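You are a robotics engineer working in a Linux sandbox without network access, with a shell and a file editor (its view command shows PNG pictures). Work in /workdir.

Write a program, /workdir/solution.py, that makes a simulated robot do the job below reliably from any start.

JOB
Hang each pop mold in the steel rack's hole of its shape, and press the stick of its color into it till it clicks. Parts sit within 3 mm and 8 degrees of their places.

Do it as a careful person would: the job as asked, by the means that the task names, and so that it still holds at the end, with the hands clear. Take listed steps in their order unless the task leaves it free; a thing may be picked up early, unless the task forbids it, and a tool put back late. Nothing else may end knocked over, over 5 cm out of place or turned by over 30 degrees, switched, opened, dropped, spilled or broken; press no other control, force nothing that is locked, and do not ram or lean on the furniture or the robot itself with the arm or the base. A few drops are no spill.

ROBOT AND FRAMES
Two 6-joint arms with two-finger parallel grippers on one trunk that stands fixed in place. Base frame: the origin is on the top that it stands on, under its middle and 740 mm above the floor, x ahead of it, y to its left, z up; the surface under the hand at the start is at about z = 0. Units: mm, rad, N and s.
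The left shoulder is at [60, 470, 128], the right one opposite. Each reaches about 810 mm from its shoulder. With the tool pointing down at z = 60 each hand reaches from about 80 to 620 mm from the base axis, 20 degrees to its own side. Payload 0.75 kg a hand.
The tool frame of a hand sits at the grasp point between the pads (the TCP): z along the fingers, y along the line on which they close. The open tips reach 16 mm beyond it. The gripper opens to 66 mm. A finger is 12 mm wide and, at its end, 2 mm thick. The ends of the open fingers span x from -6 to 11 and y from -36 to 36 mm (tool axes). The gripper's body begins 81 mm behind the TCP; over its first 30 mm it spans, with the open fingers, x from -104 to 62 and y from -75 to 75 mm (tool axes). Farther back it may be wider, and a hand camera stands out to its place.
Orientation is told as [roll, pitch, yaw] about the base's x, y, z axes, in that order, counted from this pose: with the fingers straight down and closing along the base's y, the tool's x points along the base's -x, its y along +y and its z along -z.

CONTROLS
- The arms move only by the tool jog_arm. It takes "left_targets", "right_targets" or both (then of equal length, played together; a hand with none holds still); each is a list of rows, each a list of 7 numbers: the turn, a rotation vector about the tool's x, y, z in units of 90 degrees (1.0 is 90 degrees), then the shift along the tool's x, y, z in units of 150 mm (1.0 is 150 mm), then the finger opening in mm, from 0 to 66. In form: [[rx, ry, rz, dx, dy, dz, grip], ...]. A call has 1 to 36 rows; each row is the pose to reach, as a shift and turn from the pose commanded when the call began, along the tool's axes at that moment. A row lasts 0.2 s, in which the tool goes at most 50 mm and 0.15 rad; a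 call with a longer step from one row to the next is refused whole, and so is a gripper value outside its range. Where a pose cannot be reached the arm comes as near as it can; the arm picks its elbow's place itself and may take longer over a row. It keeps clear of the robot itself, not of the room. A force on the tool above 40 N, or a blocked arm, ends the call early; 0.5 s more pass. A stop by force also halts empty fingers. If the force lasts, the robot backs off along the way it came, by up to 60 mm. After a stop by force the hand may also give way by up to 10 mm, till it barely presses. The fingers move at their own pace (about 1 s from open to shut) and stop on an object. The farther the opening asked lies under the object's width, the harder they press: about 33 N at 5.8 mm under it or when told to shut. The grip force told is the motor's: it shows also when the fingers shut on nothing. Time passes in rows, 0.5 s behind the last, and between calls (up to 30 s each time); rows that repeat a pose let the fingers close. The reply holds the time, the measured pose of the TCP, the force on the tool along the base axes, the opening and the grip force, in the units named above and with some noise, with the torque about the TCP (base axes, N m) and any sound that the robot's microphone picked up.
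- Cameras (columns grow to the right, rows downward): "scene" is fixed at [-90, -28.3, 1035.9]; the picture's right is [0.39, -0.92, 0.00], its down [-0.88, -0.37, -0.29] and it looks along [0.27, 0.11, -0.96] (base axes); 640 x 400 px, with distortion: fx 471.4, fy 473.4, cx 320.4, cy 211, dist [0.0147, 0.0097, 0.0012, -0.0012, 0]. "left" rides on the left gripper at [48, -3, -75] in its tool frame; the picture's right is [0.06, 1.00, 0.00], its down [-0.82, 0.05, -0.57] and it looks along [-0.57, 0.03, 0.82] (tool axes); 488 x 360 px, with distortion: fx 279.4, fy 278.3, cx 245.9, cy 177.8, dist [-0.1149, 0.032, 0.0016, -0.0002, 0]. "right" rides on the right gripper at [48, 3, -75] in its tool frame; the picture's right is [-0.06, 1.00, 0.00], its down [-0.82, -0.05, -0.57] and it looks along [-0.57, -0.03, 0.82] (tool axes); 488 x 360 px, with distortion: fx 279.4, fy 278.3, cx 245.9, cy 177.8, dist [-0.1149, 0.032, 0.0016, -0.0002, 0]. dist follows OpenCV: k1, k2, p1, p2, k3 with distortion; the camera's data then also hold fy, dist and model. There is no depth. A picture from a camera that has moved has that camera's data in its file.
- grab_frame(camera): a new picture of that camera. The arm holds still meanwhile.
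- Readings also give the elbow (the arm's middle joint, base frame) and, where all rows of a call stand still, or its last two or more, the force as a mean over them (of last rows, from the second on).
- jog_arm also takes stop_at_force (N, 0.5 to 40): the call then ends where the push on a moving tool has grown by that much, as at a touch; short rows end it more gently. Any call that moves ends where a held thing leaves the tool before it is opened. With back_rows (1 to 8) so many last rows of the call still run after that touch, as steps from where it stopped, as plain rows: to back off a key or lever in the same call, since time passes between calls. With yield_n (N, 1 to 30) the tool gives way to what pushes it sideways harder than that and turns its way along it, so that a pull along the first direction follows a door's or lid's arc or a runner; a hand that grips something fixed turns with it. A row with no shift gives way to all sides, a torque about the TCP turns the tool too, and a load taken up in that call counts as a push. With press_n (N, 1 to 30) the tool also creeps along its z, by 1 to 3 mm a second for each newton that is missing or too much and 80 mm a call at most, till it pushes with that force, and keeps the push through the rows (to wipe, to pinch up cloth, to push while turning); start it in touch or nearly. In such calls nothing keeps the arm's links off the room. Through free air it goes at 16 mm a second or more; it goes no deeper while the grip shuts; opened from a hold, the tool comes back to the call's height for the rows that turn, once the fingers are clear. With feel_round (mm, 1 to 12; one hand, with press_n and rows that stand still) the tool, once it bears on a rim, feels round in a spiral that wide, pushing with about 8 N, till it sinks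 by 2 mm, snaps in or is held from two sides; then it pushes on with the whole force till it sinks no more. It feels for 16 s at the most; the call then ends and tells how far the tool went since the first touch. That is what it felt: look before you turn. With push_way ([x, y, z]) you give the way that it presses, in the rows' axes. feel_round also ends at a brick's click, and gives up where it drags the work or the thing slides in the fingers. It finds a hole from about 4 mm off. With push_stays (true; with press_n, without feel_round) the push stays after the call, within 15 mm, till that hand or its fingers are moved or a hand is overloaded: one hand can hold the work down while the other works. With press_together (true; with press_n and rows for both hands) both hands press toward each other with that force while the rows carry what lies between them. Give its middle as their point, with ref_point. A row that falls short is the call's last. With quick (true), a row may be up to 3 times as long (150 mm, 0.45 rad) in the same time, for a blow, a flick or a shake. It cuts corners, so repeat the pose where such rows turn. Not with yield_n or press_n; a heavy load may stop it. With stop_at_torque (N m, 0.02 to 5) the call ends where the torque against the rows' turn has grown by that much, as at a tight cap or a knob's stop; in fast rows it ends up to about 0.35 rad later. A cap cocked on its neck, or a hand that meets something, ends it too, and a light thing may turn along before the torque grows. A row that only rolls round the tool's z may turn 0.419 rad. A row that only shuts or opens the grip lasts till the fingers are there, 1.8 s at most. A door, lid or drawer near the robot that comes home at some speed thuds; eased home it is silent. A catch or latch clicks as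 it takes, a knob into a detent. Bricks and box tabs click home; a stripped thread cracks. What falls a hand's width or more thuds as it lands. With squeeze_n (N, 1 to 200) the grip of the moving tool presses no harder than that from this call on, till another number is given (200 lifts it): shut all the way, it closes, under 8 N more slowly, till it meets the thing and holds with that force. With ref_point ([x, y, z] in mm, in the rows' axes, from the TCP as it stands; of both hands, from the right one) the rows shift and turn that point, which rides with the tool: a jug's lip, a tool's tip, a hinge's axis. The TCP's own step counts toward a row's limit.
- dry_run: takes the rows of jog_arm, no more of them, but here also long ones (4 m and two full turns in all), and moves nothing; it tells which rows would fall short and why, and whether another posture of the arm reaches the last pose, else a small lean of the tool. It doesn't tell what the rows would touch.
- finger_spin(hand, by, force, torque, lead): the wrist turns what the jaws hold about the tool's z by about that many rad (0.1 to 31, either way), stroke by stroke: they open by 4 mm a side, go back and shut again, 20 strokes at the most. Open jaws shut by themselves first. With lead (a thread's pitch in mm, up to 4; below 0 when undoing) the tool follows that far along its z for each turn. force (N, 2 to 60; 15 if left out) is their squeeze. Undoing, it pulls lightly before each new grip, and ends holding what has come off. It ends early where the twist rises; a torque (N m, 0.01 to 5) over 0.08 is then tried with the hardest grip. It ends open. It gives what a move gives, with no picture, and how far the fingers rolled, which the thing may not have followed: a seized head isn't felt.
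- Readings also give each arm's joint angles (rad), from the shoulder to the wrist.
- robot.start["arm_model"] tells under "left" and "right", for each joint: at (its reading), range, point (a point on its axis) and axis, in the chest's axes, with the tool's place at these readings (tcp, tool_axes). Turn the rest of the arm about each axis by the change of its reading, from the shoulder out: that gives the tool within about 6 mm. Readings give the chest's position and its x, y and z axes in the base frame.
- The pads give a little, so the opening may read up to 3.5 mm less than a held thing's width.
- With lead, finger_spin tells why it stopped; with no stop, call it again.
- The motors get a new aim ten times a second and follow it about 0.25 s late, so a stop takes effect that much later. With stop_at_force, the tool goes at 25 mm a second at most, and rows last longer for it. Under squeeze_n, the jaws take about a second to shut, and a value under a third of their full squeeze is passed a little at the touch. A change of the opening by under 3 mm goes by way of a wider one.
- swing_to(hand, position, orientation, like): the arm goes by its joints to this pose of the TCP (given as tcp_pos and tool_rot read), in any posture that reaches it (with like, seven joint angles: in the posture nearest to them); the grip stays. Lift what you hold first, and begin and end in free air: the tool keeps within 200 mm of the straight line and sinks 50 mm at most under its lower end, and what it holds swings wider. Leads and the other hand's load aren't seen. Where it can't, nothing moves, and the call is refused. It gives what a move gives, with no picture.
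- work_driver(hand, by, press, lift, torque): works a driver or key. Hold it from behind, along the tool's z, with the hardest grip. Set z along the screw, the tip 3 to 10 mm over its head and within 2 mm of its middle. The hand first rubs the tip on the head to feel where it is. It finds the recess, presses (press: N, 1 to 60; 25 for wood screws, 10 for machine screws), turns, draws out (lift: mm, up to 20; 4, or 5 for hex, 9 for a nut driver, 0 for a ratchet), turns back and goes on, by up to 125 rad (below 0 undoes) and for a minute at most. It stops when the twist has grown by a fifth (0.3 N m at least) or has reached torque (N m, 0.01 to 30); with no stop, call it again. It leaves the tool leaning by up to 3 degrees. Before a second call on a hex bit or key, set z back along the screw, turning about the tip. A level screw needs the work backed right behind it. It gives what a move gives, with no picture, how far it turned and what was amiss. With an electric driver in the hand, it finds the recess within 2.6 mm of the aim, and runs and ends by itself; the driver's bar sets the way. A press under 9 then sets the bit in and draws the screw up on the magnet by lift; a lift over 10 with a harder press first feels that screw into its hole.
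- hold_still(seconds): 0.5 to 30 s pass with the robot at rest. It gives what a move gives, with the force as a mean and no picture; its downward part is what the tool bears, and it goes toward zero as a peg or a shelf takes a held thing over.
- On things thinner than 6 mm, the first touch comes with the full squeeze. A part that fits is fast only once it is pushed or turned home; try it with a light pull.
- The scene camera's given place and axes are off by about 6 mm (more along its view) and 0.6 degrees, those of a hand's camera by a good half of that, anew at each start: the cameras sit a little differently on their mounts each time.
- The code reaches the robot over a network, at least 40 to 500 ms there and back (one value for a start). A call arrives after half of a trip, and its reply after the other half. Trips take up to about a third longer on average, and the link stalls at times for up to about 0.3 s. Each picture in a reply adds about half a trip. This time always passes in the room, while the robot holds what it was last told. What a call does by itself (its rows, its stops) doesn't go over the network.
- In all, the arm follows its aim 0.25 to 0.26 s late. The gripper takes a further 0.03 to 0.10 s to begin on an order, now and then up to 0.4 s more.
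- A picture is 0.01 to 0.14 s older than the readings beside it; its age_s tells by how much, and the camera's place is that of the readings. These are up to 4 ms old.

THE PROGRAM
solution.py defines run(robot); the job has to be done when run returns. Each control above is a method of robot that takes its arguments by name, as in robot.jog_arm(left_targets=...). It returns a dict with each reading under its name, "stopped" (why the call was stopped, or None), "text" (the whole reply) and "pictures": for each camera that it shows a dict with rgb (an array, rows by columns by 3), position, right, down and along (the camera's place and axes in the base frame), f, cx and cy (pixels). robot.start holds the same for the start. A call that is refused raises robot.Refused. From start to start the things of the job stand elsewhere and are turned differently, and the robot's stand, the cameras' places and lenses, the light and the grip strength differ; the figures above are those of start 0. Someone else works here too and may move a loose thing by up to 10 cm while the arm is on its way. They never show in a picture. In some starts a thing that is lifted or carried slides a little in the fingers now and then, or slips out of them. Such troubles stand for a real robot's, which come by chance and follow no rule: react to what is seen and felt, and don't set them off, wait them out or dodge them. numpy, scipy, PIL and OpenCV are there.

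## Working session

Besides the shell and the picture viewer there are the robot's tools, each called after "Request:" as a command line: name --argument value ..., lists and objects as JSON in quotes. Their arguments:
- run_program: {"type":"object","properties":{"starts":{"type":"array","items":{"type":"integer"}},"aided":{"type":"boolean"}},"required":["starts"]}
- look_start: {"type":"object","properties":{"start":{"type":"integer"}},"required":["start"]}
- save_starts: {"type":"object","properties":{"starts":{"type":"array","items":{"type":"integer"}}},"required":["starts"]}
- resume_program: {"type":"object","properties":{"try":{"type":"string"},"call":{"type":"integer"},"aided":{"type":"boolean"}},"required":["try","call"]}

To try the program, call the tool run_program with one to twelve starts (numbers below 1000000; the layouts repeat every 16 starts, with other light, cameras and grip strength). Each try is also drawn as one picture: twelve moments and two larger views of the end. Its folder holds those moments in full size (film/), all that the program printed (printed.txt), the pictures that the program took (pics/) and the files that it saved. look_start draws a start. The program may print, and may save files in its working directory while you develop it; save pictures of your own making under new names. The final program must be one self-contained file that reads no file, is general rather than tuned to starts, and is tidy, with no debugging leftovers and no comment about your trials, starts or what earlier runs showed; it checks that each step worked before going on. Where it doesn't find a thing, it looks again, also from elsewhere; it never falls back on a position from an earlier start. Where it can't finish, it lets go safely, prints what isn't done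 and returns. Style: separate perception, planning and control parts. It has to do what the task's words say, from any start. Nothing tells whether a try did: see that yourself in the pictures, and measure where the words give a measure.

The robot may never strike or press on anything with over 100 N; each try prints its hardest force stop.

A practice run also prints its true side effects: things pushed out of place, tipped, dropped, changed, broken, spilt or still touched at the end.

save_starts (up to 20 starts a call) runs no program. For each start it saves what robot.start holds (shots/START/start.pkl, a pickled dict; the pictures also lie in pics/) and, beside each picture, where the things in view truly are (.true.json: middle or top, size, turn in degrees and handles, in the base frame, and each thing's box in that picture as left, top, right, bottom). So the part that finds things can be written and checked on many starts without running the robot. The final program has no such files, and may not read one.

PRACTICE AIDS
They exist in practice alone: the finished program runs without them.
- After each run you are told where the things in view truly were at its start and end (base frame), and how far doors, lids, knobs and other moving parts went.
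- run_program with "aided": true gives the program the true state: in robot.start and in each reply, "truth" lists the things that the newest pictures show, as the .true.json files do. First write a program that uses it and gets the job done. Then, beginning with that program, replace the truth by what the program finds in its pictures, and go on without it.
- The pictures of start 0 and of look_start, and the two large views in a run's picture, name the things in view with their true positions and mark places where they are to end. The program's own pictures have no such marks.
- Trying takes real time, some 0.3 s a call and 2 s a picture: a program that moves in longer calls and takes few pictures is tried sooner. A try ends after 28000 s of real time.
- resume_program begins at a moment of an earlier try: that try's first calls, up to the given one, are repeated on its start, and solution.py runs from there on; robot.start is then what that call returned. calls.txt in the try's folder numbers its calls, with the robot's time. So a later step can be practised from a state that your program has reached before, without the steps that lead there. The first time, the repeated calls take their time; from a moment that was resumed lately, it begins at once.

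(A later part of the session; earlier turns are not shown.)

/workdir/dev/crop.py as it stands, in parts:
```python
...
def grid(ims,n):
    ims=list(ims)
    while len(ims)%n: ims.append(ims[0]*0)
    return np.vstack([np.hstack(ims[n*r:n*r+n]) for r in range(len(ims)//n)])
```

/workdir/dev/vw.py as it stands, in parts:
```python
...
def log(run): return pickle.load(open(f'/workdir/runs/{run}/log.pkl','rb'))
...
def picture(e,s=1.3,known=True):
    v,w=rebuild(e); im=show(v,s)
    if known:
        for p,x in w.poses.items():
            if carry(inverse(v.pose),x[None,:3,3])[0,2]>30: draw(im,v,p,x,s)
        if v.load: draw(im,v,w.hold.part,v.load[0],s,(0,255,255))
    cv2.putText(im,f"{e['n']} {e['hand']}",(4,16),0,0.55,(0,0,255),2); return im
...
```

```bash
cd /workdir/dev; sed -n '/^def find_rack_near/,$p' ../src/c_perception.py | head -120; cat > b1.py <<'E'
from vw import *
d=log('026_start40001'); S=[e for e in d['views'] if e['hand']=='scene']; print([e['n'] for e in S])
ims=[cv2.resize(d['start']['pictures']['scene']['rgb'][...,::-1],None,fx=1.15,fy=1.15)]+[picture(e,1.15,False) for e in S][:3]
cv2.imwrite('/workdir/view/a.png',grid(ims,2))
E
python3 b1.py; grep -L "'block'" ../runs/0{1,2}*/say.txt 2>/dev/null | xargs grep -l " room " ; grep -L "'leaflet'" ../runs/0{1,2}*/say.txt | xargs grep -l " room "
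```

```text
def find_rack_near(view, rack, span):
    """The rack in a hand's picture, within span of where it is thought to be, either way round."""
    spread = np.arange(-3, 4) * 3 * DEG * span / 60
    headings = heading(rack[:3, 0]) + np.r_[spread, spread + np.pi]
    guesses = search_level(view, RACK_EDGES[::2], RACK_TOP, rack[:2, 3], (span, span), headings, (0.95, 1, 1.05))
    fits = [fit_plate(view, RACK_EDGES, guess, near(guess, 4 * DEG, 15), (8, 6, 4, 3, 2, 2)) for guess in guesses]
    return max(fits, key=lambda fit: fit.support)


def patches(view, mask, z):
    """For each patch of a mask: its pixel, the point at height z that this shows, and its area in mm2."""
    _, _, stats, middles = cv2.connectedComponentsWithStats(mask.astype(np.uint8))
    for pixel, count in zip(middles[1:], stats[1:, cv2.CC_STAT_AREA]):
        spot = view.at_height(pixel, z) if count > 12 else None
        if spot is not None and -130 < spot[0] < 800 and abs(spot[1]) < 780:
            yield pixel, spot, count * (np.linalg.norm(spot - view.pose[:3, 3]) / view.focal[0]) ** 2


def find_leaflet(view):
    """The leaflet's pose, from the row of five coloured discs in its lower corner, or None."""
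    pitch, first = 34.4, carry(turn_x(-LEAFLET_LEAN), np.array([[19.0, 0, 45]]))[0]
    discs = [(i, spot) for i, colour in enumerate(COLOURS)
             for _, spot, area in patches(view, view.mask(colour), first[2]) if 200 < area < 1100]
    best, least = None, np.inf
    for (i, a), (j, b) in itertools.combinations(discs, 2):
        if j - i < 3 or abs(np.linalg.norm(b - a) / (j - i) - pitch) > 3:
            continue
        step = (b - a) / (j - i)
        misses = [min([np.linalg.norm(spot - a - (k - i) * step) for m, spot in discs if m == k] + [10])
                  for k in range(5)]
        if sum(misses) < min(least, 15):
            best, least = shift(*(a - i * step)) @ turn_z(heading(step)) @ shift(*-first), sum(misses)
    return best


def find_carton(view):
    """The pose of the red carton, which is far larger than any part, or None."""
    for _, spot, area in patches(view, view.mask("red"), 100.0):
        if area > 6500:
            return shift(*spot[:2], 0)
    return None


def find_table_edge(view):
    """How far to the left the table reaches, where the shaded wall begins; or None."""
    xs, ys = np.arange(-50, 700, 10.0), np.arange(500, 820, 4.0)
    pixels = view.project(np.array([[[x, y, 0] for y in ys] for x in xs]))
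    bare = cv2.erode((view.labels == View.NEUTRAL).astype(np.float32), np.ones((7, 7)))
    usable = (sample(bare, pixels) > 0.99) & view.inside(pixels)
    usable, grey = usable[:, :-4] & usable[:, 4:], sample(view.grey, pixels)
    steps = np.clip(grey[:, :-4] - grey[:, 4:], -0.1, 0.1) * usable
    darkens = steps.sum(0) / np.sqrt(np.maximum(usable.sum(0), 20)) > 0.3
    return ys[2 + darkens.argmax()] if darkens.any() else None


def fit_fingers(view, tool, gap):
    """The tool's pose as the hand's own camera sees it, from the outline of the open fingers."""
    points, tangents = [], []
    for side, (line, count) in itertools.product((-1, 1), zip(FINGER_LINES, (14, 5, 20))):
        start, end = (line + [0, gap / 2, 0]) * [1, side, 1]
        points.append(start + (end - start) * (np.arange(count)[:, None] + 1) / (count + 1))
        tangents.append(np.tile(unit(end - start) * -side, (count, 1)))
    edges = Edges(np.vstack(points), np.vstack(tangents), np.ones(2 * 39, bool))
    return fit_edges(view, lambda _: edges, tool, near(tool, 0.5 * DEG, 5.0), (30, 20, 10, 5, 3, 2), view.dark)
[3, 6, 9, 53, 54, 438, 742]
../runs/026_start40001/say.txt
```

View /workdir/view/a.png

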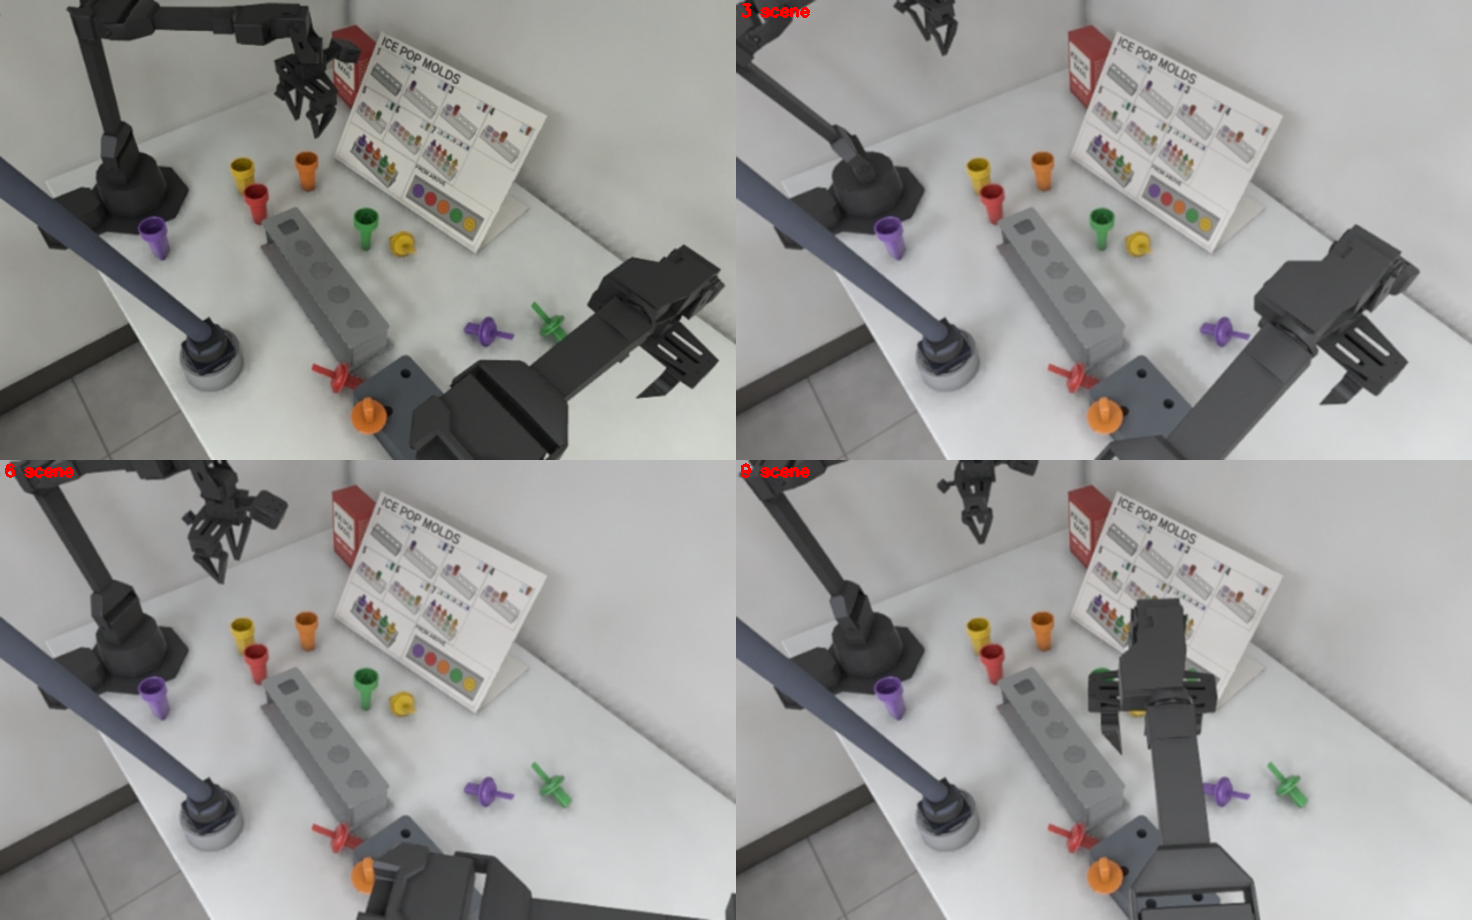

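```bash
cd /workdir/dev; sed -n '/Perception: the rack, the things round it/,/^def find_rack_near/p' ../src/c_perception.py
```

```text
# Perception: the rack, the things round it, and the fingers
# =====================================================================================

HOLE_EDGES = {colour: Edges.along(carry(hole(colour), ring(section(colour, CUTS[colour][0]), 0)), 4.0)
              for colour in COLOURS}
RACK_EDGES = Edges.join([*HOLE_EDGES.values(), Edges.along(ring(rectangle(170, 40), 0), 8.0)])

BLOCK_HOLES = np.array([(33 * i, -32 if i % 2 else 32) for i in range(-2, 3)], float)
BLOCK_EDGES = Edges.join(
    [Edges.along(ring(ellipse(8, corners=12) + middle, 0), 4.0) for middle in BLOCK_HOLES]
    + [Edges.along(ring(rectangle(95, 58, bevel=5), 0), 8.0)])

FINGER_LINES = np.array([[[12.8, 13.3, -10], [7.5, 1.6, 16.5]], [[7.5, 0.15, 16.5], [-2.3, 0.15, 16.5]],
                         [[-2.3, 0.15, 16.5], [-19.1, 4.7, -30]]])


def fit_plate(view, edges, pose, prior, reaches, screens=()):
    def model(trial):
        return edges[view.unscreened(edges.points, trial, screens)]
    return fit_edges(view, model, pose, prior, reaches)


def plate_fits(view, edges, z):
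    """Likely poses of the rack's or the block's top anywhere on the table, from afar, best first."""
    guesses = search_level(view, edges[::2], z, (280, 0), (300, 600), np.arange(0, 360, 3) * DEG, keep=10)
    fits = [fit_plate(view, edges, guess @ turn_z(way), level_at(z, 8), (4, 3, 2, 1.5))
            for guess in guesses for way in (0, np.pi)]
    return sorted(fits, key=lambda fit: -fit.support)


def find_rack(view):
    fit = plate_fits(view, RACK_EDGES, RACK_TOP)[0]
    return levelled(fit.pose, RACK_TOP) if fit.support * fit.quality > 0.25 * len(RACK_EDGES) else None


def find_block(view):
    """The block's pose, or None. Most of its holes must show, darker than its top."""
    holes = ring(BLOCK_HOLES, 0)
    for fit in plate_fits(view, BLOCK_EDGES, BLOCK_TOP):
        inside, *beside = (sample(view.grey, view.project(holes + (step, 0, 0), fit.pose)[None])[0]
                           for step in (0, -17, 17))
        if fit.support > 0.5 * len(BLOCK_EDGES) and (inside < np.min(beside, axis=0) - 0.25).sum() >= 3:
            return levelled(fit.pose, BLOCK_TOP)
    return None


def find_filled_rack(view, rack, colours):
    """The rack from afar, not far from where it was, by its edges and the molds that hang in it; or None."""
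    seats = np.array([hole(colour)[:3, 3] for colour in colours])
    edges = RACK_EDGES[np.linalg.norm(RACK_EDGES.points[:, None] - seats, axis=2).min(1) > 30]
    masks = [cv2.blur(view.mask(colour).astype(np.float32), (9, 9)) for colour in colours]

    def molds_seen(pose):
        pixels = view.project(seats + (0, 0, COLLAR_DEPTH), pose)
        return sum(sample(mask, pixel[None, None])[0, 0] for mask, pixel in zip(masks, pixels))

    if molds_seen(rack) > 0.75 * len(colours):
        return rack
    guesses = [shift(*spot[:2], RACK_TOP) @ turn_z(heading(rack[:3, 0]) + turn * DEG) @ shift(*-seat)
               for colour, seat in zip(colours, seats)
               for _, spot, _ in patches(view, view.mask(colour), RACK_TOP + COLLAR_DEPTH)
               if np.linalg.norm(spot - carry(rack, seat[None])) < 200 for turn in range(-45, 46, 2)]
    fits = [fit_plate(view, edges, guess, near(guess, (DEG, DEG, 2 * DEG), 5), (4, 3, 2, 1.5))
            for guess in sorted(guesses, key=molds_seen, reverse=True)[:100]]
    fit = max(fits, key=lambda trial: trial.quality + molds_seen(trial.pose) / len(colours), default=None)
    if fit is None or fit.quality < 0.4 or molds_seen(fit.pose) < 0.5 * len(colours):
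        return None
    return levelled(fit.pose, RACK_TOP)


def find_rack_near(view, rack, span):
```

```bash
cd /workdir && ls src dev runs | head -120 && wc -l src/*.py
```

```text
dev:
a1.py
a2.py
a3.py
a4.py
a5.py
a6.py
a7.py
a8.py
al1.py
b1.py
base.py
build.py
cal_004_start1.pkl
cal_007_start12.pkl
cal_007_start7.pkl
cal_007_start9.pkl
ch1.py
crop.py
dbg.py
e1.py
e2.py
e3.py
e4.py
e5.py
e_al.py
e_roll.py
e_roll2.py
e_up.py
e_up2.py
e_up3.py
e_up4.py
ed.py
final_v1.py
final_v2.py
fing.py
fit0.py
fit1.py
fr1.py
g1.py
g2.py
g3.py
g4.py
g5.py
guard.py
h1.py
holds.py
holds_011.pkl
holds_014.pkl
holds_015.pkl
holds_016.pkl
holds_019.pkl
hp.py
inj.py
inj2.py
inj3.py
k1.py
k2.py
k3.py
k4.py
k5.py
kin1.py
lg.py
m1.py
m2.py
m3.py
m3_0.pkl
m3_1.pkl
m4.py
mk_res.py
mk_roll.py
moves.pkl
names.py
off.py
p1.py
p2.py
p3.py
p4.py
p5.py
p6.py
p7.py
p8.py
p9.py
q1.py
q2.py
rackfits.pkl
rackfits2.pkl
res.py
rg.out
rg.py
rg2.py
rg3.py
rg_sol.pkl
rg_sol_old.pkl
ro1.py
ro2.py
ro3.py
ro4.py
ro5.py
ro6.py
ro7.py
ro8.py
roll.pkl
rolls_m.pkl
s1.py
s2.py
s3.py
s4.py
s5.py
seat.py
seated.pkl
sheet.py
sight_010_start0.pkl
sight_010_start12.pkl
sight_010_start5.pkl
sight_010_start7.pkl
sk.py
slim.py
sol.py
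sol_old.py
   179 src/a_geometry.py
   196 src/b_shapes.py
   395 src/c_perception.py
    94 src/d_calibration.py
   227 src/e_parts.py
   238 src/f_world.py
   394 src/g_planning.py
   148 src/h_control.py
   628 src/i_job.py
  2499 total
```

```bash
cd /workdir && cat src/i_job.py
```

```text
# =====================================================================================
# Control: looking and moving with the room in mind
# =====================================================================================

def trace(*words):
    pass


class Worker:
    """Moves one arm at a time along planned paths, and takes pictures with true camera poses."""

    SWINGS = ((0, 0), (0.9, -1.0), (0.5, 0.9))      # ways to park the arms, which hide different spots

    def __init__(self, robot):
        self.rig, self.world = Rig(robot), World()
        self.lenses = {hand: View(robot.start["pictures"][hand]) for hand in HANDS}
        seats = {hand: inverse(self.rig.read(hand)) @ self.lenses[hand].told for hand in HANDS}
        self.calibration = Calibration(self.rig.arms, seats)
        self.planner = Planner(self.calibration, self.world, self.can_reach)
        self.scene_error = np.eye(4)
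        for hand, view in self.lenses.items():
            fit = fit_fingers(view, self.rig.read(hand), self.rig.gap(hand))
            if fit.quality > 0.5:
                self.calibration.add_fingers(hand, view.pose, fit)

    def tool(self, hand):
        return self.calibration.tool(hand, self.rig.joints(hand))

    def path_to(self, hand, goal):
        return self.planner.path(hand, self.rig.joints(hand), goal, self.rig.gap(hand))

    def can_reach(self, hand, postures, opening):
        """Whether there is a path to some postures, and the robot would go through them.

        It judges by the fingers' present gap, so empty ones are narrowed before a no is taken.
        """
        corners = self.path_to(hand, postures[0])
        if corners is None:
            return False
        path = self.planner.steps(hand, corners, 30, 0.1)[1:]
        way = np.vstack([path[::len(path) // 24 + 1], postures])
        allowed = self.rig.allows(hand, way)
        if not allowed and self.world.hold is None:
            self.rig.grip(hand, opening)
            allowed = self.rig.allows(hand, way)
            self.rig.grip(hand, OPEN)
        return allowed

    def hands_for(self, spot):
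        """Both hands, the one with the nearer shoulder first."""
        return sorted(HANDS, key=lambda hand: np.linalg.norm(self.rig.arms[hand].shoulder[:2] - spot[:2]))

    def posed(self, hand, view):
        """Give a hand's picture the camera's true pose, and what screens it."""
        tool, hold = self.tool(hand), self.world.hold
        view.pose = tool @ self.calibration.seat(hand)
        view.screens = [(tool, solid, 2.0) for solid in finger_solids(self.rig.gap(hand))]
        view.load = (tool @ inverse(hold.grasp), hold.part.solids) if hold and hold.hand == hand else None
        return view

    def view(self, hand):
        return self.posed(hand, View(self.rig.picture(hand)))

    def scene_views(self):
        """Pictures of the whole table, each with the arms parked in another way."""
        for swings in self.SWINGS:
            for hand, swing in zip(HANDS, swings):
                with contextlib.suppress(Setback):
                    self.park(hand, swing)
            view = View(self.rig.picture("scene"))
            view.pose = self.scene_error @ view.told
            yield view

    def look_at(self, hand, points, slant, like=None, **options):
        """A picture of some points from a posture near `like`, or None if the hand cannot get one."""
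        like = self.rig.joints(hand) if like is None else like
        goal = self.planner.look(hand, self.posed(hand, self.lenses[hand]), points, like, slant * DEG,
                                 self.rig.gap(hand), **options)
        if goal is None or self.path_to(hand, goal) is None:
            return None
        self.travel(hand, goal)
        return self.view(hand)

    def looks_at(self, hands, points, slants, **options):
        """Pictures of some points, each from another side than those before."""
        eyes = []
        for hand, slant in itertools.product(hands, slants):
            view = self.look_at(hand, points, slant, unlike=eyes, **options)
            if view is not None:
                eyes.append(view.pose[:3, 3])
                yield view

    def park(self, hand, swing=0.0):
        arm = self.rig.arms[hand]
        reach = 275 if swing else 210        # drawn in and swung aside, the elbow would stand out sideways
        tool = shift(*arm.shoulder) @ turn_z(-arm.side * swing) @ shift(reach, -20 * arm.side, 190) @ DOWN
        goal = self.calibration.joints(hand, tool)
        if self.rig.miss(hand, goal) > 30:
            self.travel(hand, goal, alone=False)

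    def travel(self, hand, goal, alone=True):
        """Go to a posture by a free path. The other arm is parked first."""
        if alone:
            self.park(other(hand))
        corners = self.path_to(hand, goal)
        if corners is None:
            raise Setback(f"there is no free path for the {hand} arm")
        try:
            self.rig.follow(hand, self.planner.steps(hand, corners, 30, 0.1))
        except Setback:
            self.planner.caution = min(self.planner.caution + 6, 18)
            raise

    def travel_to(self, hand, tool):
        """Go to a true tool pose by a free path."""
        goal = self.calibration.joints(hand, tool)
        if not np.isfinite(goal).all():
            raise Setback(f"the {hand} arm does not reach so far")
        self.travel(hand, goal)
        self.rig.settle(hand, goal, 3)

    def glide(self, hand, tool):
        """Move the tool in a straight line to a true pose; gives the posture for that pose."""
        start = self.tool(hand)
        distance, angle = apart(start, tool)
        shares = np.linspace(0, 1, int(max(distance / 9, angle / 0.06)) + 2)
        q, leeway = self.planner.postures(hand, np.array([between(start, tool, share) for share in shares]))
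        if leeway.min() < -0.08:
            raise Setback(f"the {hand} arm cannot go straight there")
        self.rig.follow(hand, q)
        return q[-1]

    def advance(self, hand, tool, tolerance):
        """Glide a short way and settle; tells whether nothing was in the way."""
        way = unit(tool[:3, 3] - self.tool(hand)[:3, 3])
        goal = self.glide(hand, tool)
        short = (tool - self.tool(hand))[:3, 3] @ way
        if short < 7:
            self.rig.settle(hand, goal, tolerance)
        trace("    adv", short, (self.tool(hand) - tool)[:3, 3], self.rig.miss(hand, goal))
        return min(short, (tool - self.tool(hand))[:3, 3] @ way) < 3.5

    def withdraw(self, hand, width):
        """Open the fingers a little, draw them back, and open them wide."""
        self.rig.grip(hand, width + SPARE)
        self.glide(hand, self.tool(hand) @ shift(0, 0, -BACK_OFF))
        self.rig.grip(hand, OPEN)


# =====================================================================================
# The job: finding things
# =====================================================================================

class Finder(Worker):
    """Keeps the world up to date by taking the right pictures."""

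    def get_to_know_room(self):
        """Find the furniture, calibrate on the rack, and then find the parts roughly."""
        world, found = self.world, set()
        world.survey_furniture(View(self.rig.robot.start["pictures"]["scene"]))
        for view in self.scene_views():
            found |= world.survey_furniture(view, found)
            if {"rack", "block", "leaflet"} <= found:
                break
        if "rack" not in world.furniture:
            world.furniture["rack"] = self.seek_rack()
        self.calibration.rack_stands_at(world.furniture["rack"])
        for hand in self.hands_for(world.furniture["rack"][:3, 3]):
            self.calibrate(hand)
        self.align_scene()
        for view in self.scene_views():
            world.survey_from_afar(view)
            if len(world.poses) == len(PARTS):
                break
        trace("room", {name: pose[:2, 3] for name, pose in world.furniture.items()}, self.scene_error[:3, 3],
              {part.name: (pose[:3, 3], round(lean(pose) / DEG)) for part, pose in world.poses.items()})

    def seek_rack(self):
        for view in self.sweep(np.array([250.0, 0, 0])):
            if (pose := find_rack(view)) is not None:
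                return pose
        raise Impasse("the rack was not found")

    def calibrate(self, hand):
        """Show the rack to a hand from several postures, and solve for what the readings miss."""
        calibration, taken, good, misses = self.calibration, [], 0, 0
        while good < 7 and len(taken) < 14:
            goal = self.planner.calibration_look(hand, taken, first=good < 2)
            if goal is None:
                break
            taken.append(goal)
            try:
                self.travel(hand, goal)
            except Setback:
                continue
            view, rack = self.view(hand), calibration.rack
            fit = fit_plate(view, RACK_EDGES, rack, near(rack, 2 * DEG, 10), (8, 6, 4, 3, 2, 2))
            if good < 2 or fit.quality < 0.75:
                fit = find_rack_near(view, rack, 60 if good < 2 else 120)
            trace("cal", hand, fit.count, fit.quality, to_step(inverse(rack) @ fit.pose) / np.repeat([DEG, 1], 3))
            if fit.quality < 0.7 or fit.support < 70:
                misses += 1
                if misses % 2 == 0 and self.refind_rack():
                    calibration.rack_stands_at(self.world.furniture["rack"])
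                continue
            if good and np.linalg.norm(fit.pose[:2, 3] - rack[:2, 3]) > (12 if good >= 3 else 25):
                calibration.rack_stands_at(fit.pose)
            calibration.add_rack(hand, self.rig.joints(hand), view.pose, fit)
            calibration.solve()
            self.world.furniture["rack"] = calibration.rack
            good += 1
        trace("calibrated", calibration.rack[:3, 3], calibration.errors[hand] / np.r_[[DEG] * 9, [1] * 3, [DEG] * 3, [1] * 3])
        if good < 3:
            raise Setback(f"the {hand} hand got no good look at the rack")

    def align_scene(self):
        """Put the scene camera's pose right, by where it shows the rack."""
        rack = self.calibration.rack
        seen = next((pose for pose in map(find_rack, self.scene_views()) if pose is not None), rack)
        if np.all(np.array(apart(seen, rack)) < (35, 4 * DEG)):
            self.scene_error = rack @ inverse(seen)
        self.world.furniture["rack"] = seen
        self.world.furniture = {name: self.scene_error @ pose for name, pose in self.world.furniture.items()}

    def refind_rack(self):
        """Look for the rack from afar; tells whether it has been moved."""
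        pose = next((pose for pose in map(self.world.rack_from_afar, self.scene_views()) if pose is not None), None)
        trace("refind rack", None if pose is None else apart(pose, self.world.furniture["rack"]))
        if pose is None or np.all(np.array(apart(pose, self.world.furniture["rack"])) < (6, 2.5 * DEG)):
            return False
        self.world.move_rack(pose)
        return True

    def find(self, part):
        """Measure a loose part from close by. It is sought all over the table if it is not where it was."""
        world = self.world
        last = world.poses[part][:3, 3] if part in world.poses else world.furniture["rack"][:3, 3]
        if part in world.poses and self.examine(part):
            return
        world.measured -= set(world.loose(part.colour))
        for view in itertools.chain(self.scene_views(), self.sweep(last)):
            for _ in range(3):
                world.survey_from_afar(view)
                for twin in world.loose(part.colour):
                    if part not in world.poses and twin in world.poses and twin not in world.measured:
                        self.examine(twin)           # one may have been taken for the other
                if part in world.poses and self.examine(part):
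                    return
        raise Impasse(f"the {part.name} was not found")

    def sweep(self, start):
        """Pictures from high above spots all over the table, beginning near one."""
        spots = np.array(list(itertools.product(range(-20, 520, 160), range(-450, 451, 180), [20.0])))
        for spot in sorted(spots, key=lambda spot: np.linalg.norm(spot - start)):
            for hand in self.hands_for(spot):
                view = self.look_at(hand, ring(ellipse(60, corners=8), 0) + spot, 10, distances=(260, 320))
                if view is not None:
                    yield view
                    break

    def examine(self, part):
        """Look closely where a part is thought to be; tells whether it was seen, there or nearby."""
        world, pose = self.world, self.world.poses[part]
        slants = (5, 25) if isinstance(part, Mold) or way_up(pose) == "lying" else (35, 25)
        for view in self.looks_at(self.hands_for(pose[:3, 3]), carry(pose, part.hull), slants, without=[part]):
            if part in world.survey_closely(view):
                trace("found", part.name, world.poses[part][:3, 3], round(lean(world.poses[part]) / DEG))
                return True
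            if part not in world.poses or not world.unexplained(view, part.colour, {}, 0).any():
                break
        trace("not found", part.name, pose[:3, 3])
        world.dead_ends.append((part, pose[:3, 3]))
        world.forget(part)
        return False

    def inspect(self, part, hands):
        """Look closely at a part that should be home; tells whether it is about there."""
        slants = (15, 30) if isinstance(part, Mold) else (42, 28)
        for _ in range(2):
            for view in self.looks_at(hands, carry(self.world.poses[part], part.crown), slants, without=[part]):
                if self.world.sight_seated(view, part):
                    trace("seated", part.name, self.world.misfit(part) / (1, 1, DEG, DEG))
                    return True
            trace("not seated", part.name)
            if not self.refind_rack():
                break
        return False

    def sight_home(self, part, hand, hover):
        """With a part in hand, measure its hole or its mold from near the pose that the hand will hover at."""
        world, mold = self.world, MOLDS[part.colour]
        options = dict(like=self.calibration.joints(hand, hover), turn=moved(hover, -hover[:3, 3]))
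        if part is mold:
            points, without = carry(world.furniture["rack"], HOLE_EDGES[part.colour].points), ["rack"]
        else:
            points, without = carry(world.poses[mold], mold.crown), [mold]
        for view in self.looks_at([hand], points, (15, 32), without=without, **options):
            seen = world.sight_hole(view, part.colour) if part is mold else world.sight_seated(view, mold)
            trace("  home seen", seen, world.home(part)[:3, 3])
            if seen:
                return
        self.refind_rack()
        raise Setback(f"the place for the {part.name} is not where it was")
< truncated lines 306-310 >
...=====================

class Job(Finder):
    """Molds first, in the leaflet's order, then the sticks."""

    ROUNDS, TRIES = 3, 10
    SEEN_WITHIN = {Mold: (6, 4, 5 * DEG, 8 * DEG), Stick: (9, 11, 9 * DEG, np.pi)}      # see World.misfit
    MISHAPS = (Setback, ValueError, cv2.error)

    def __init__(self, robot):
        super().__init__(robot)
        self.clicked = set()         # sticks that were heard to click
        self.hands = {}              # part -> both hands, the one that put it home first
        self.reasons = {}            # part -> what last went wrong with it

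    def do(self):
        world = self.world
        self.get_to_know_room()
        for _ in range(self.ROUNDS):
            for part in [*MOLDS.values(), *PARTS]:
                if part not in world.placed and (isinstance(part, Mold) or MOLDS[part.colour] in world.placed):
                    self.bring_home(part)
            for colour in COLOURS:
                stick = STICKS[colour]
                top = stick if stick in self.clicked or world.seated(stick) else MOLDS[colour]
                if top in world.placed and not self.attempt(top, self.confirm, top):
                    world.placed.discard(top)
            if len(world.placed) == len(PARTS):
                break
            world.dead_ends.clear()

    def attempt(self, part, step, *arguments):
        """Do a step and give what it gives; if it goes wrong, note why and give None."""
        try:
            return step(*arguments)
        except self.MISHAPS as mishap:
            trace("SETBACK", part and part.name, repr(mishap))
            self.reasons[part] = mishap
            return None

    def bring_home(self, part):
        """Take and put a part until it is seen to be home, or there is no way on."""
        shunned, self.rig.clicked, self.planner.caution = [], False, 0
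        for _ in range(self.TRIES):
            done = self.attempt(part, self.next_move, part, shunned)
            if done:
                self.world.placed.add(part)
                return
            if done is None:
                self.attempt(None, self.recover)
            if isinstance(part, Stick) and self.rig.clicked:
                self.clicked.add(part)
            if done is None and isinstance(self.reasons[part], Impasse):
                break
        self.free_hands()

    def next_move(self, part, shunned):
        """Tells whether a part is home; if it is not, moves it one leg nearer."""
        world = self.world
        if world.hold is None:
            in_rack = world.seated(part) and self.inspect(part, self.hands_to_see(part))
            if in_rack and self.is_home(part):
                return True
            if part in self.clicked:
                raise Impasse(f"the {part.name} has clicked, but was not seen in its place")
            if not in_rack:
                self.find(part)
                if self.is_home(part):
                    return True
            self.pick(part, shunned)
        if world.hold is not None:
            self.put(shunned)
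        return False

    def hands_to_see(self, part):
        return self.hands.get(part) or self.hands_for(self.world.home(part)[:3, 3])

    def is_home(self, part):
        """A mold is home if it is seen to be. A stick must also have clicked, which tells more than a picture can."""
        return self.fits(part) and (isinstance(part, Mold) or part in self.clicked)

    def fits(self, part):
        return (self.world.misfit(part) < self.SEEN_WITHIN[type(part)]).all()

    def confirm(self, part):
        return self.inspect(part, self.hands_to_see(part)) and self.is_home(part)

    # ---------------------------------------------------------------------------------
    # Taking

    def pick(self, part, shunned):
        """Grasp a part and lift it. A stick that already sits in its mold is pressed instead."""
        world, rig = self.world, self.rig
        leg = self.planner.route(part, shunned)
        if leg is None:
            raise Impasse(f"there is no way to take the {part.name}")
        hand, tool = leg.hand, leg.start @ leg.grasp
        trace("pick", part.name, hand, "slant", round(180 - lean(tool) / DEG), "tilt", round(180 - lean(leg.grasp) / DEG),
              leg.width, "to", leg.place[:3, 3], round(lean(leg.place) / DEG), leg.home)
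        shunned.append((hand, tool))
        self.travel_to(hand, tool @ shift(0, 0, -BACK_OFF))
        self.last_look(hand, part)
        tool = moved(tool, (world.poses[part] - leg.start)[:3, 3])
        rig.grip(hand, leg.width + SPARE)
        try:
            self.reach_round(hand, part, tool)
            hold = self.close_on(leg, part)
        except Setback:
            self.withdraw(hand, leg.width)
            raise
        in_mold = isinstance(part, Stick) and leg.home and self.fits(part)
        world.forget(part)
        world.hold = hold
        if in_mold:
            place = moved(leg.place, (tool @ inverse(leg.grasp) - leg.place)[:3, 3])
            self.glide(hand, place @ hold.grasp)
            self.press(place)
            self.release(leg.place)
        else:
            self.glide(hand, moved(tool, (0, 0, LIFT)))
            self.check_hold()

    def last_look(self, hand, part):
        """See that a part is still in front of the fingers, and measure it from there."""
        world, view, before = self.world, self.view(hand), self.world.poses[part]
        if world.seated(part):
            world.sight_seated(view, part)
        elif part not in world.survey_closely(view) and not bears_out(view, part, before):
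            raise Setback(f"the {part.name} is not where it was")
        if part not in world.poses or not alike(before, world.poses[part], 7, 12 * DEG):
            raise Setback(f"the {part.name} has moved")
        turn = off_symmetry(heading((inverse(before) @ world.poses[part])[:3, 0]), 2)
        if upright_stick(part, before) and not world.seated(part) and abs(turn) > 20 * DEG:
            raise Setback(f"the {part.name} has turned")
        trace("  last look", to_step(inverse(before) @ world.poses[part]) / np.repeat([DEG, 1], 3))

    def reach_round(self, hand, part, tool):
        """Bring the open fingers round a part, with one more look just before."""
        self.rig.settle(hand, self.glide(hand, tool @ shift(0, 0, -26)), 1.5)
        pose = self.world.poses[part]
        if not bears_out(self.view(hand), part, pose, self.world.screens(pose[:3, 3], [part])):
            raise Setback(f"the {part.name} is no longer in front of the fingers")
        if not (self.advance(hand, tool @ shift(0, 0, -12), 1.6) and self.advance(hand, tool, 1.0)):
            raise Setback(f"the fingers did not get round the {part.name}")

    def close_on(self, leg, part):
        """Shut the fingers. Their gap tells whether they hold the part, and across which of its sides."""
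        self.rig.grip(leg.hand, 0)
        trace("  gripped", self.rig.gap(leg.hand))
        sides = [(leg.width, leg.grasp)]
        for halves in (HANDLE_HALF, BLADE_HALF):
            if leg.width / 2 in halves:
                sides.append((2 * sum(halves) - leg.width, turn_z(np.pi / 2) @ leg.grasp))
        for width, grasp in sides:
            if -4.5 < self.rig.gap(leg.hand) - width < (3 if isinstance(part, Stick) else 4):
                return Hold(leg.hand, part, grasp, width)
        raise Setback(f"the fingers did not close on the {part.name}")

    def check_hold(self):
        """Measure how the part sits in the fingers, or find that it has left them."""
        world, hold = self.world, self.world.hold
        tool, view, gap = self.tool(hold.hand), self.view(hold.hand), self.rig.gap(hold.hand)
        view.load = None
        pose, empty = tool @ inverse(hold.grasp), gap < min(hold.width - 5, 6)
        grasp = None if empty else measure_grasp(view, tool, hold, gap)
        trace("  hold", self.rig.gap(hold.hand), None if grasp is None else to_step(inverse(grasp) @ hold.grasp) / np.repeat([DEG, 1], 3))
        if grasp is not None:
            hold.grasp = grasp
        elif empty or not bears_out(view, hold.part, pose):
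            if gap > 6:
                self.lay_down()
                raise Setback(f"the {hold.part.name} sat askew in the fingers")
            home = world.home(hold.part)
            below = moved(hold.part.rests[0][1], (*pose[:2, 3], 0))
            world.note(hold.part, home if np.linalg.norm((pose - home)[:2, 3]) < 15 else below, measured=False)
            world.hold = None
            self.rig.grip(hold.hand, OPEN)
            raise Setback(f"the {hold.part.name} is not in the fingers")

    # ---------------------------------------------------------------------------------
    # Putting

    def put(self, shunned):
        """Put the held part home, or down where it can be taken in a better way."""
        world, hold = self.world, self.world.hold
        hand, part = hold.hand, hold.part
        leg = self.planner.route(part, shunned) if hold.refusals < 2 else None
        if leg is None:
            self.lay_down()
            return
        place = leg.place
        trace("put", part.name, place[:3, 3], leg.home)
        if leg.home:
            twist = inverse(world.home(part)) @ place
            self.sight_home(part, hand, moved(place @ hold.grasp, (0, 0, LIFT)))
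            place = world.home(part) @ twist
        self.travel_to(hand, moved(place @ hold.grasp, (0, 0, LIFT)))
        self.check_hold()
        if not np.all(np.array(apart(leg.grasp, hold.grasp)) < (12, 10 * DEG)):
            raise Setback(f"the {part.name} has slid in the fingers")
        if not leg.home:
            self.set_down(place)
            return
        self.hands[part] = [hand, other(hand)]
        if isinstance(part, Mold):
            self.lower(place, ((70, 0.9), (57, 1.5), (42, 1.5), (27, 1.2), (13, 1.0), (0.5, 1.0)))
        else:
            self.lower(place, ((56, 1.5), (42, 1.6), (27, 1.6), (13, 1.2), (7.5, 0.5)))
            if not self.rig.clicked:
                self.glide(hand, moved(place @ hold.grasp, (0, 0, 2)))
            self.press(place)
        self.release(place)

    def lower(self, place, stations):
        """Lower the held part to heights above a place, each within a tolerance; the first one is in free air.

        It is lifted again if it meets anything, unless it has clicked.
        """
        hold = self.world.hold
        (height, tolerance), *rest_of_way = stations
        self.rig.settle(hold.hand, self.glide(hold.hand, moved(place @ hold.grasp, (0, 0, height))), tolerance)
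        for height, tolerance in rest_of_way:
            free = self.advance(hold.hand, moved(place @ hold.grasp, (0, 0, height)), tolerance)
            if self.rig.clicked:
                return
            if not free:
                hold.refusals += 1
                self.glide(hold.hand, moved(place @ hold.grasp, (0, 0, LIFT)))
                raise Setback(f"the {hold.part.name} met something on its way down")

    def set_down(self, place):
        """Lower the held part till it touches the table, and let go."""
        hold = self.world.hold
        self.lower(place, ((48, 4), (30, 1.6)))
        for height, tolerance in ((14, 1.6), (0.5, 1.2)):
            if not self.advance(hold.hand, moved(place @ hold.grasp, (0, 0, height)), tolerance):
                self.rig.push(hold.hand, 1)
                break
        self.release(place)

    def lay_down(self):
        """Set the held part down anywhere there is room."""
        hold, place = self.world.hold, self.planner.resting_place()
        trace("lay down", hold.part.name, None if place is None else place[:3, 3])
        if place is None:
            raise Impasse(f"there is no room to set down the {hold.part.name}")
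        self.travel_to(hold.hand, moved(place @ hold.grasp, (0, 0, LIFT)))
        self.set_down(place)

    def press(self, place):
        """Press the held stick into its mold, harder and harder till it clicks; then ease off."""
        rig, hold = self.rig, self.world.hold

        def height():
            return (self.tool(hold.hand) - place @ hold.grasp)[2, 3]

        trace("  pre-press", (self.tool(hold.hand) - place @ hold.grasp)[:3, 3], rig.state[f"{hold.hand}_contact_force"])
        for force in (8, 13, 19, 26):
            on_rim = force > 8 and height() > PLUG_DEPTH - 2
            rig.push(hold.hand, force, **(dict(feel_round=4) if on_rim else {}))
            trace("  press", force, on_rim, (self.tool(hold.hand) - place @ hold.grasp)[:3, 3], rig.state[f"{hold.hand}_contact_force"], rig.state.get("heard"), rig.state["stopped"])
            if rig.clicked or height() < -6:
                break
        rig.push(hold.hand, 1)
        trace("  eased", (self.tool(hold.hand) - place @ hold.grasp)[:3, 3], rig.state[f"{hold.hand}_contact_force"])

    def release(self, place):
        hold, self.world.hold = self.world.hold, None
        self.world.note(hold.part, place, measured=True)
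        self.withdraw(hold.hand, hold.width)

    # ---------------------------------------------------------------------------------
    # When something has gone wrong

    def recover(self):
        """Raise a hand that is still low, see whether it holds what it held, and open an empty one."""
        for hand in HANDS:
            tool, hold = self.tool(hand), self.world.hold
            holding = hold is not None and hold.hand == hand
            if holding and self.rig.clicked:
                self.release(self.world.home(hold.part))
            elif holding:
                self.rig.grip(hand, 0)
                lowest = carry(tool @ inverse(hold.grasp), hold.part.hull)[:, 2].min()
                if lowest < LIFT - 15:
                    self.glide(hand, moved(tool, (0, 0, LIFT - lowest)))
                self.check_hold()
            else:
                if self.planner.clearance(hand, self.rig.joints(hand)[None], self.rig.gap(hand))[0] < 8:
                    self.glide(hand, tool @ shift(0, 0, -40))
                self.rig.grip(hand, OPEN)

    def free_hands(self):
        """Set down what is held, if anything."""
        for _ in range(3):
            if self.world.hold is not None:
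                self.attempt(None, self.lay_down)
            if self.world.hold is not None:
                self.attempt(None, self.recover)

    def wind_up(self):
        """Leave the hands empty and clear of the work, and print what is not done."""
        self.free_hands()
        for hand in HANDS:
            self.attempt(None, self.park, hand)
        for part in PARTS:
            if part not in self.world.placed:
                reason = f" ({self.reasons[part]})" if part in self.reasons else ""
                print(f"Not done: the {part.name} was not seen in its place{reason}.")


def run(robot):
    job = Job(robot)
    try:
        job.do()
    except Job.MISHAPS as mishap:
        print(f"Stopped early: {mishap}.")
    finally:
        job.wind_up()
```

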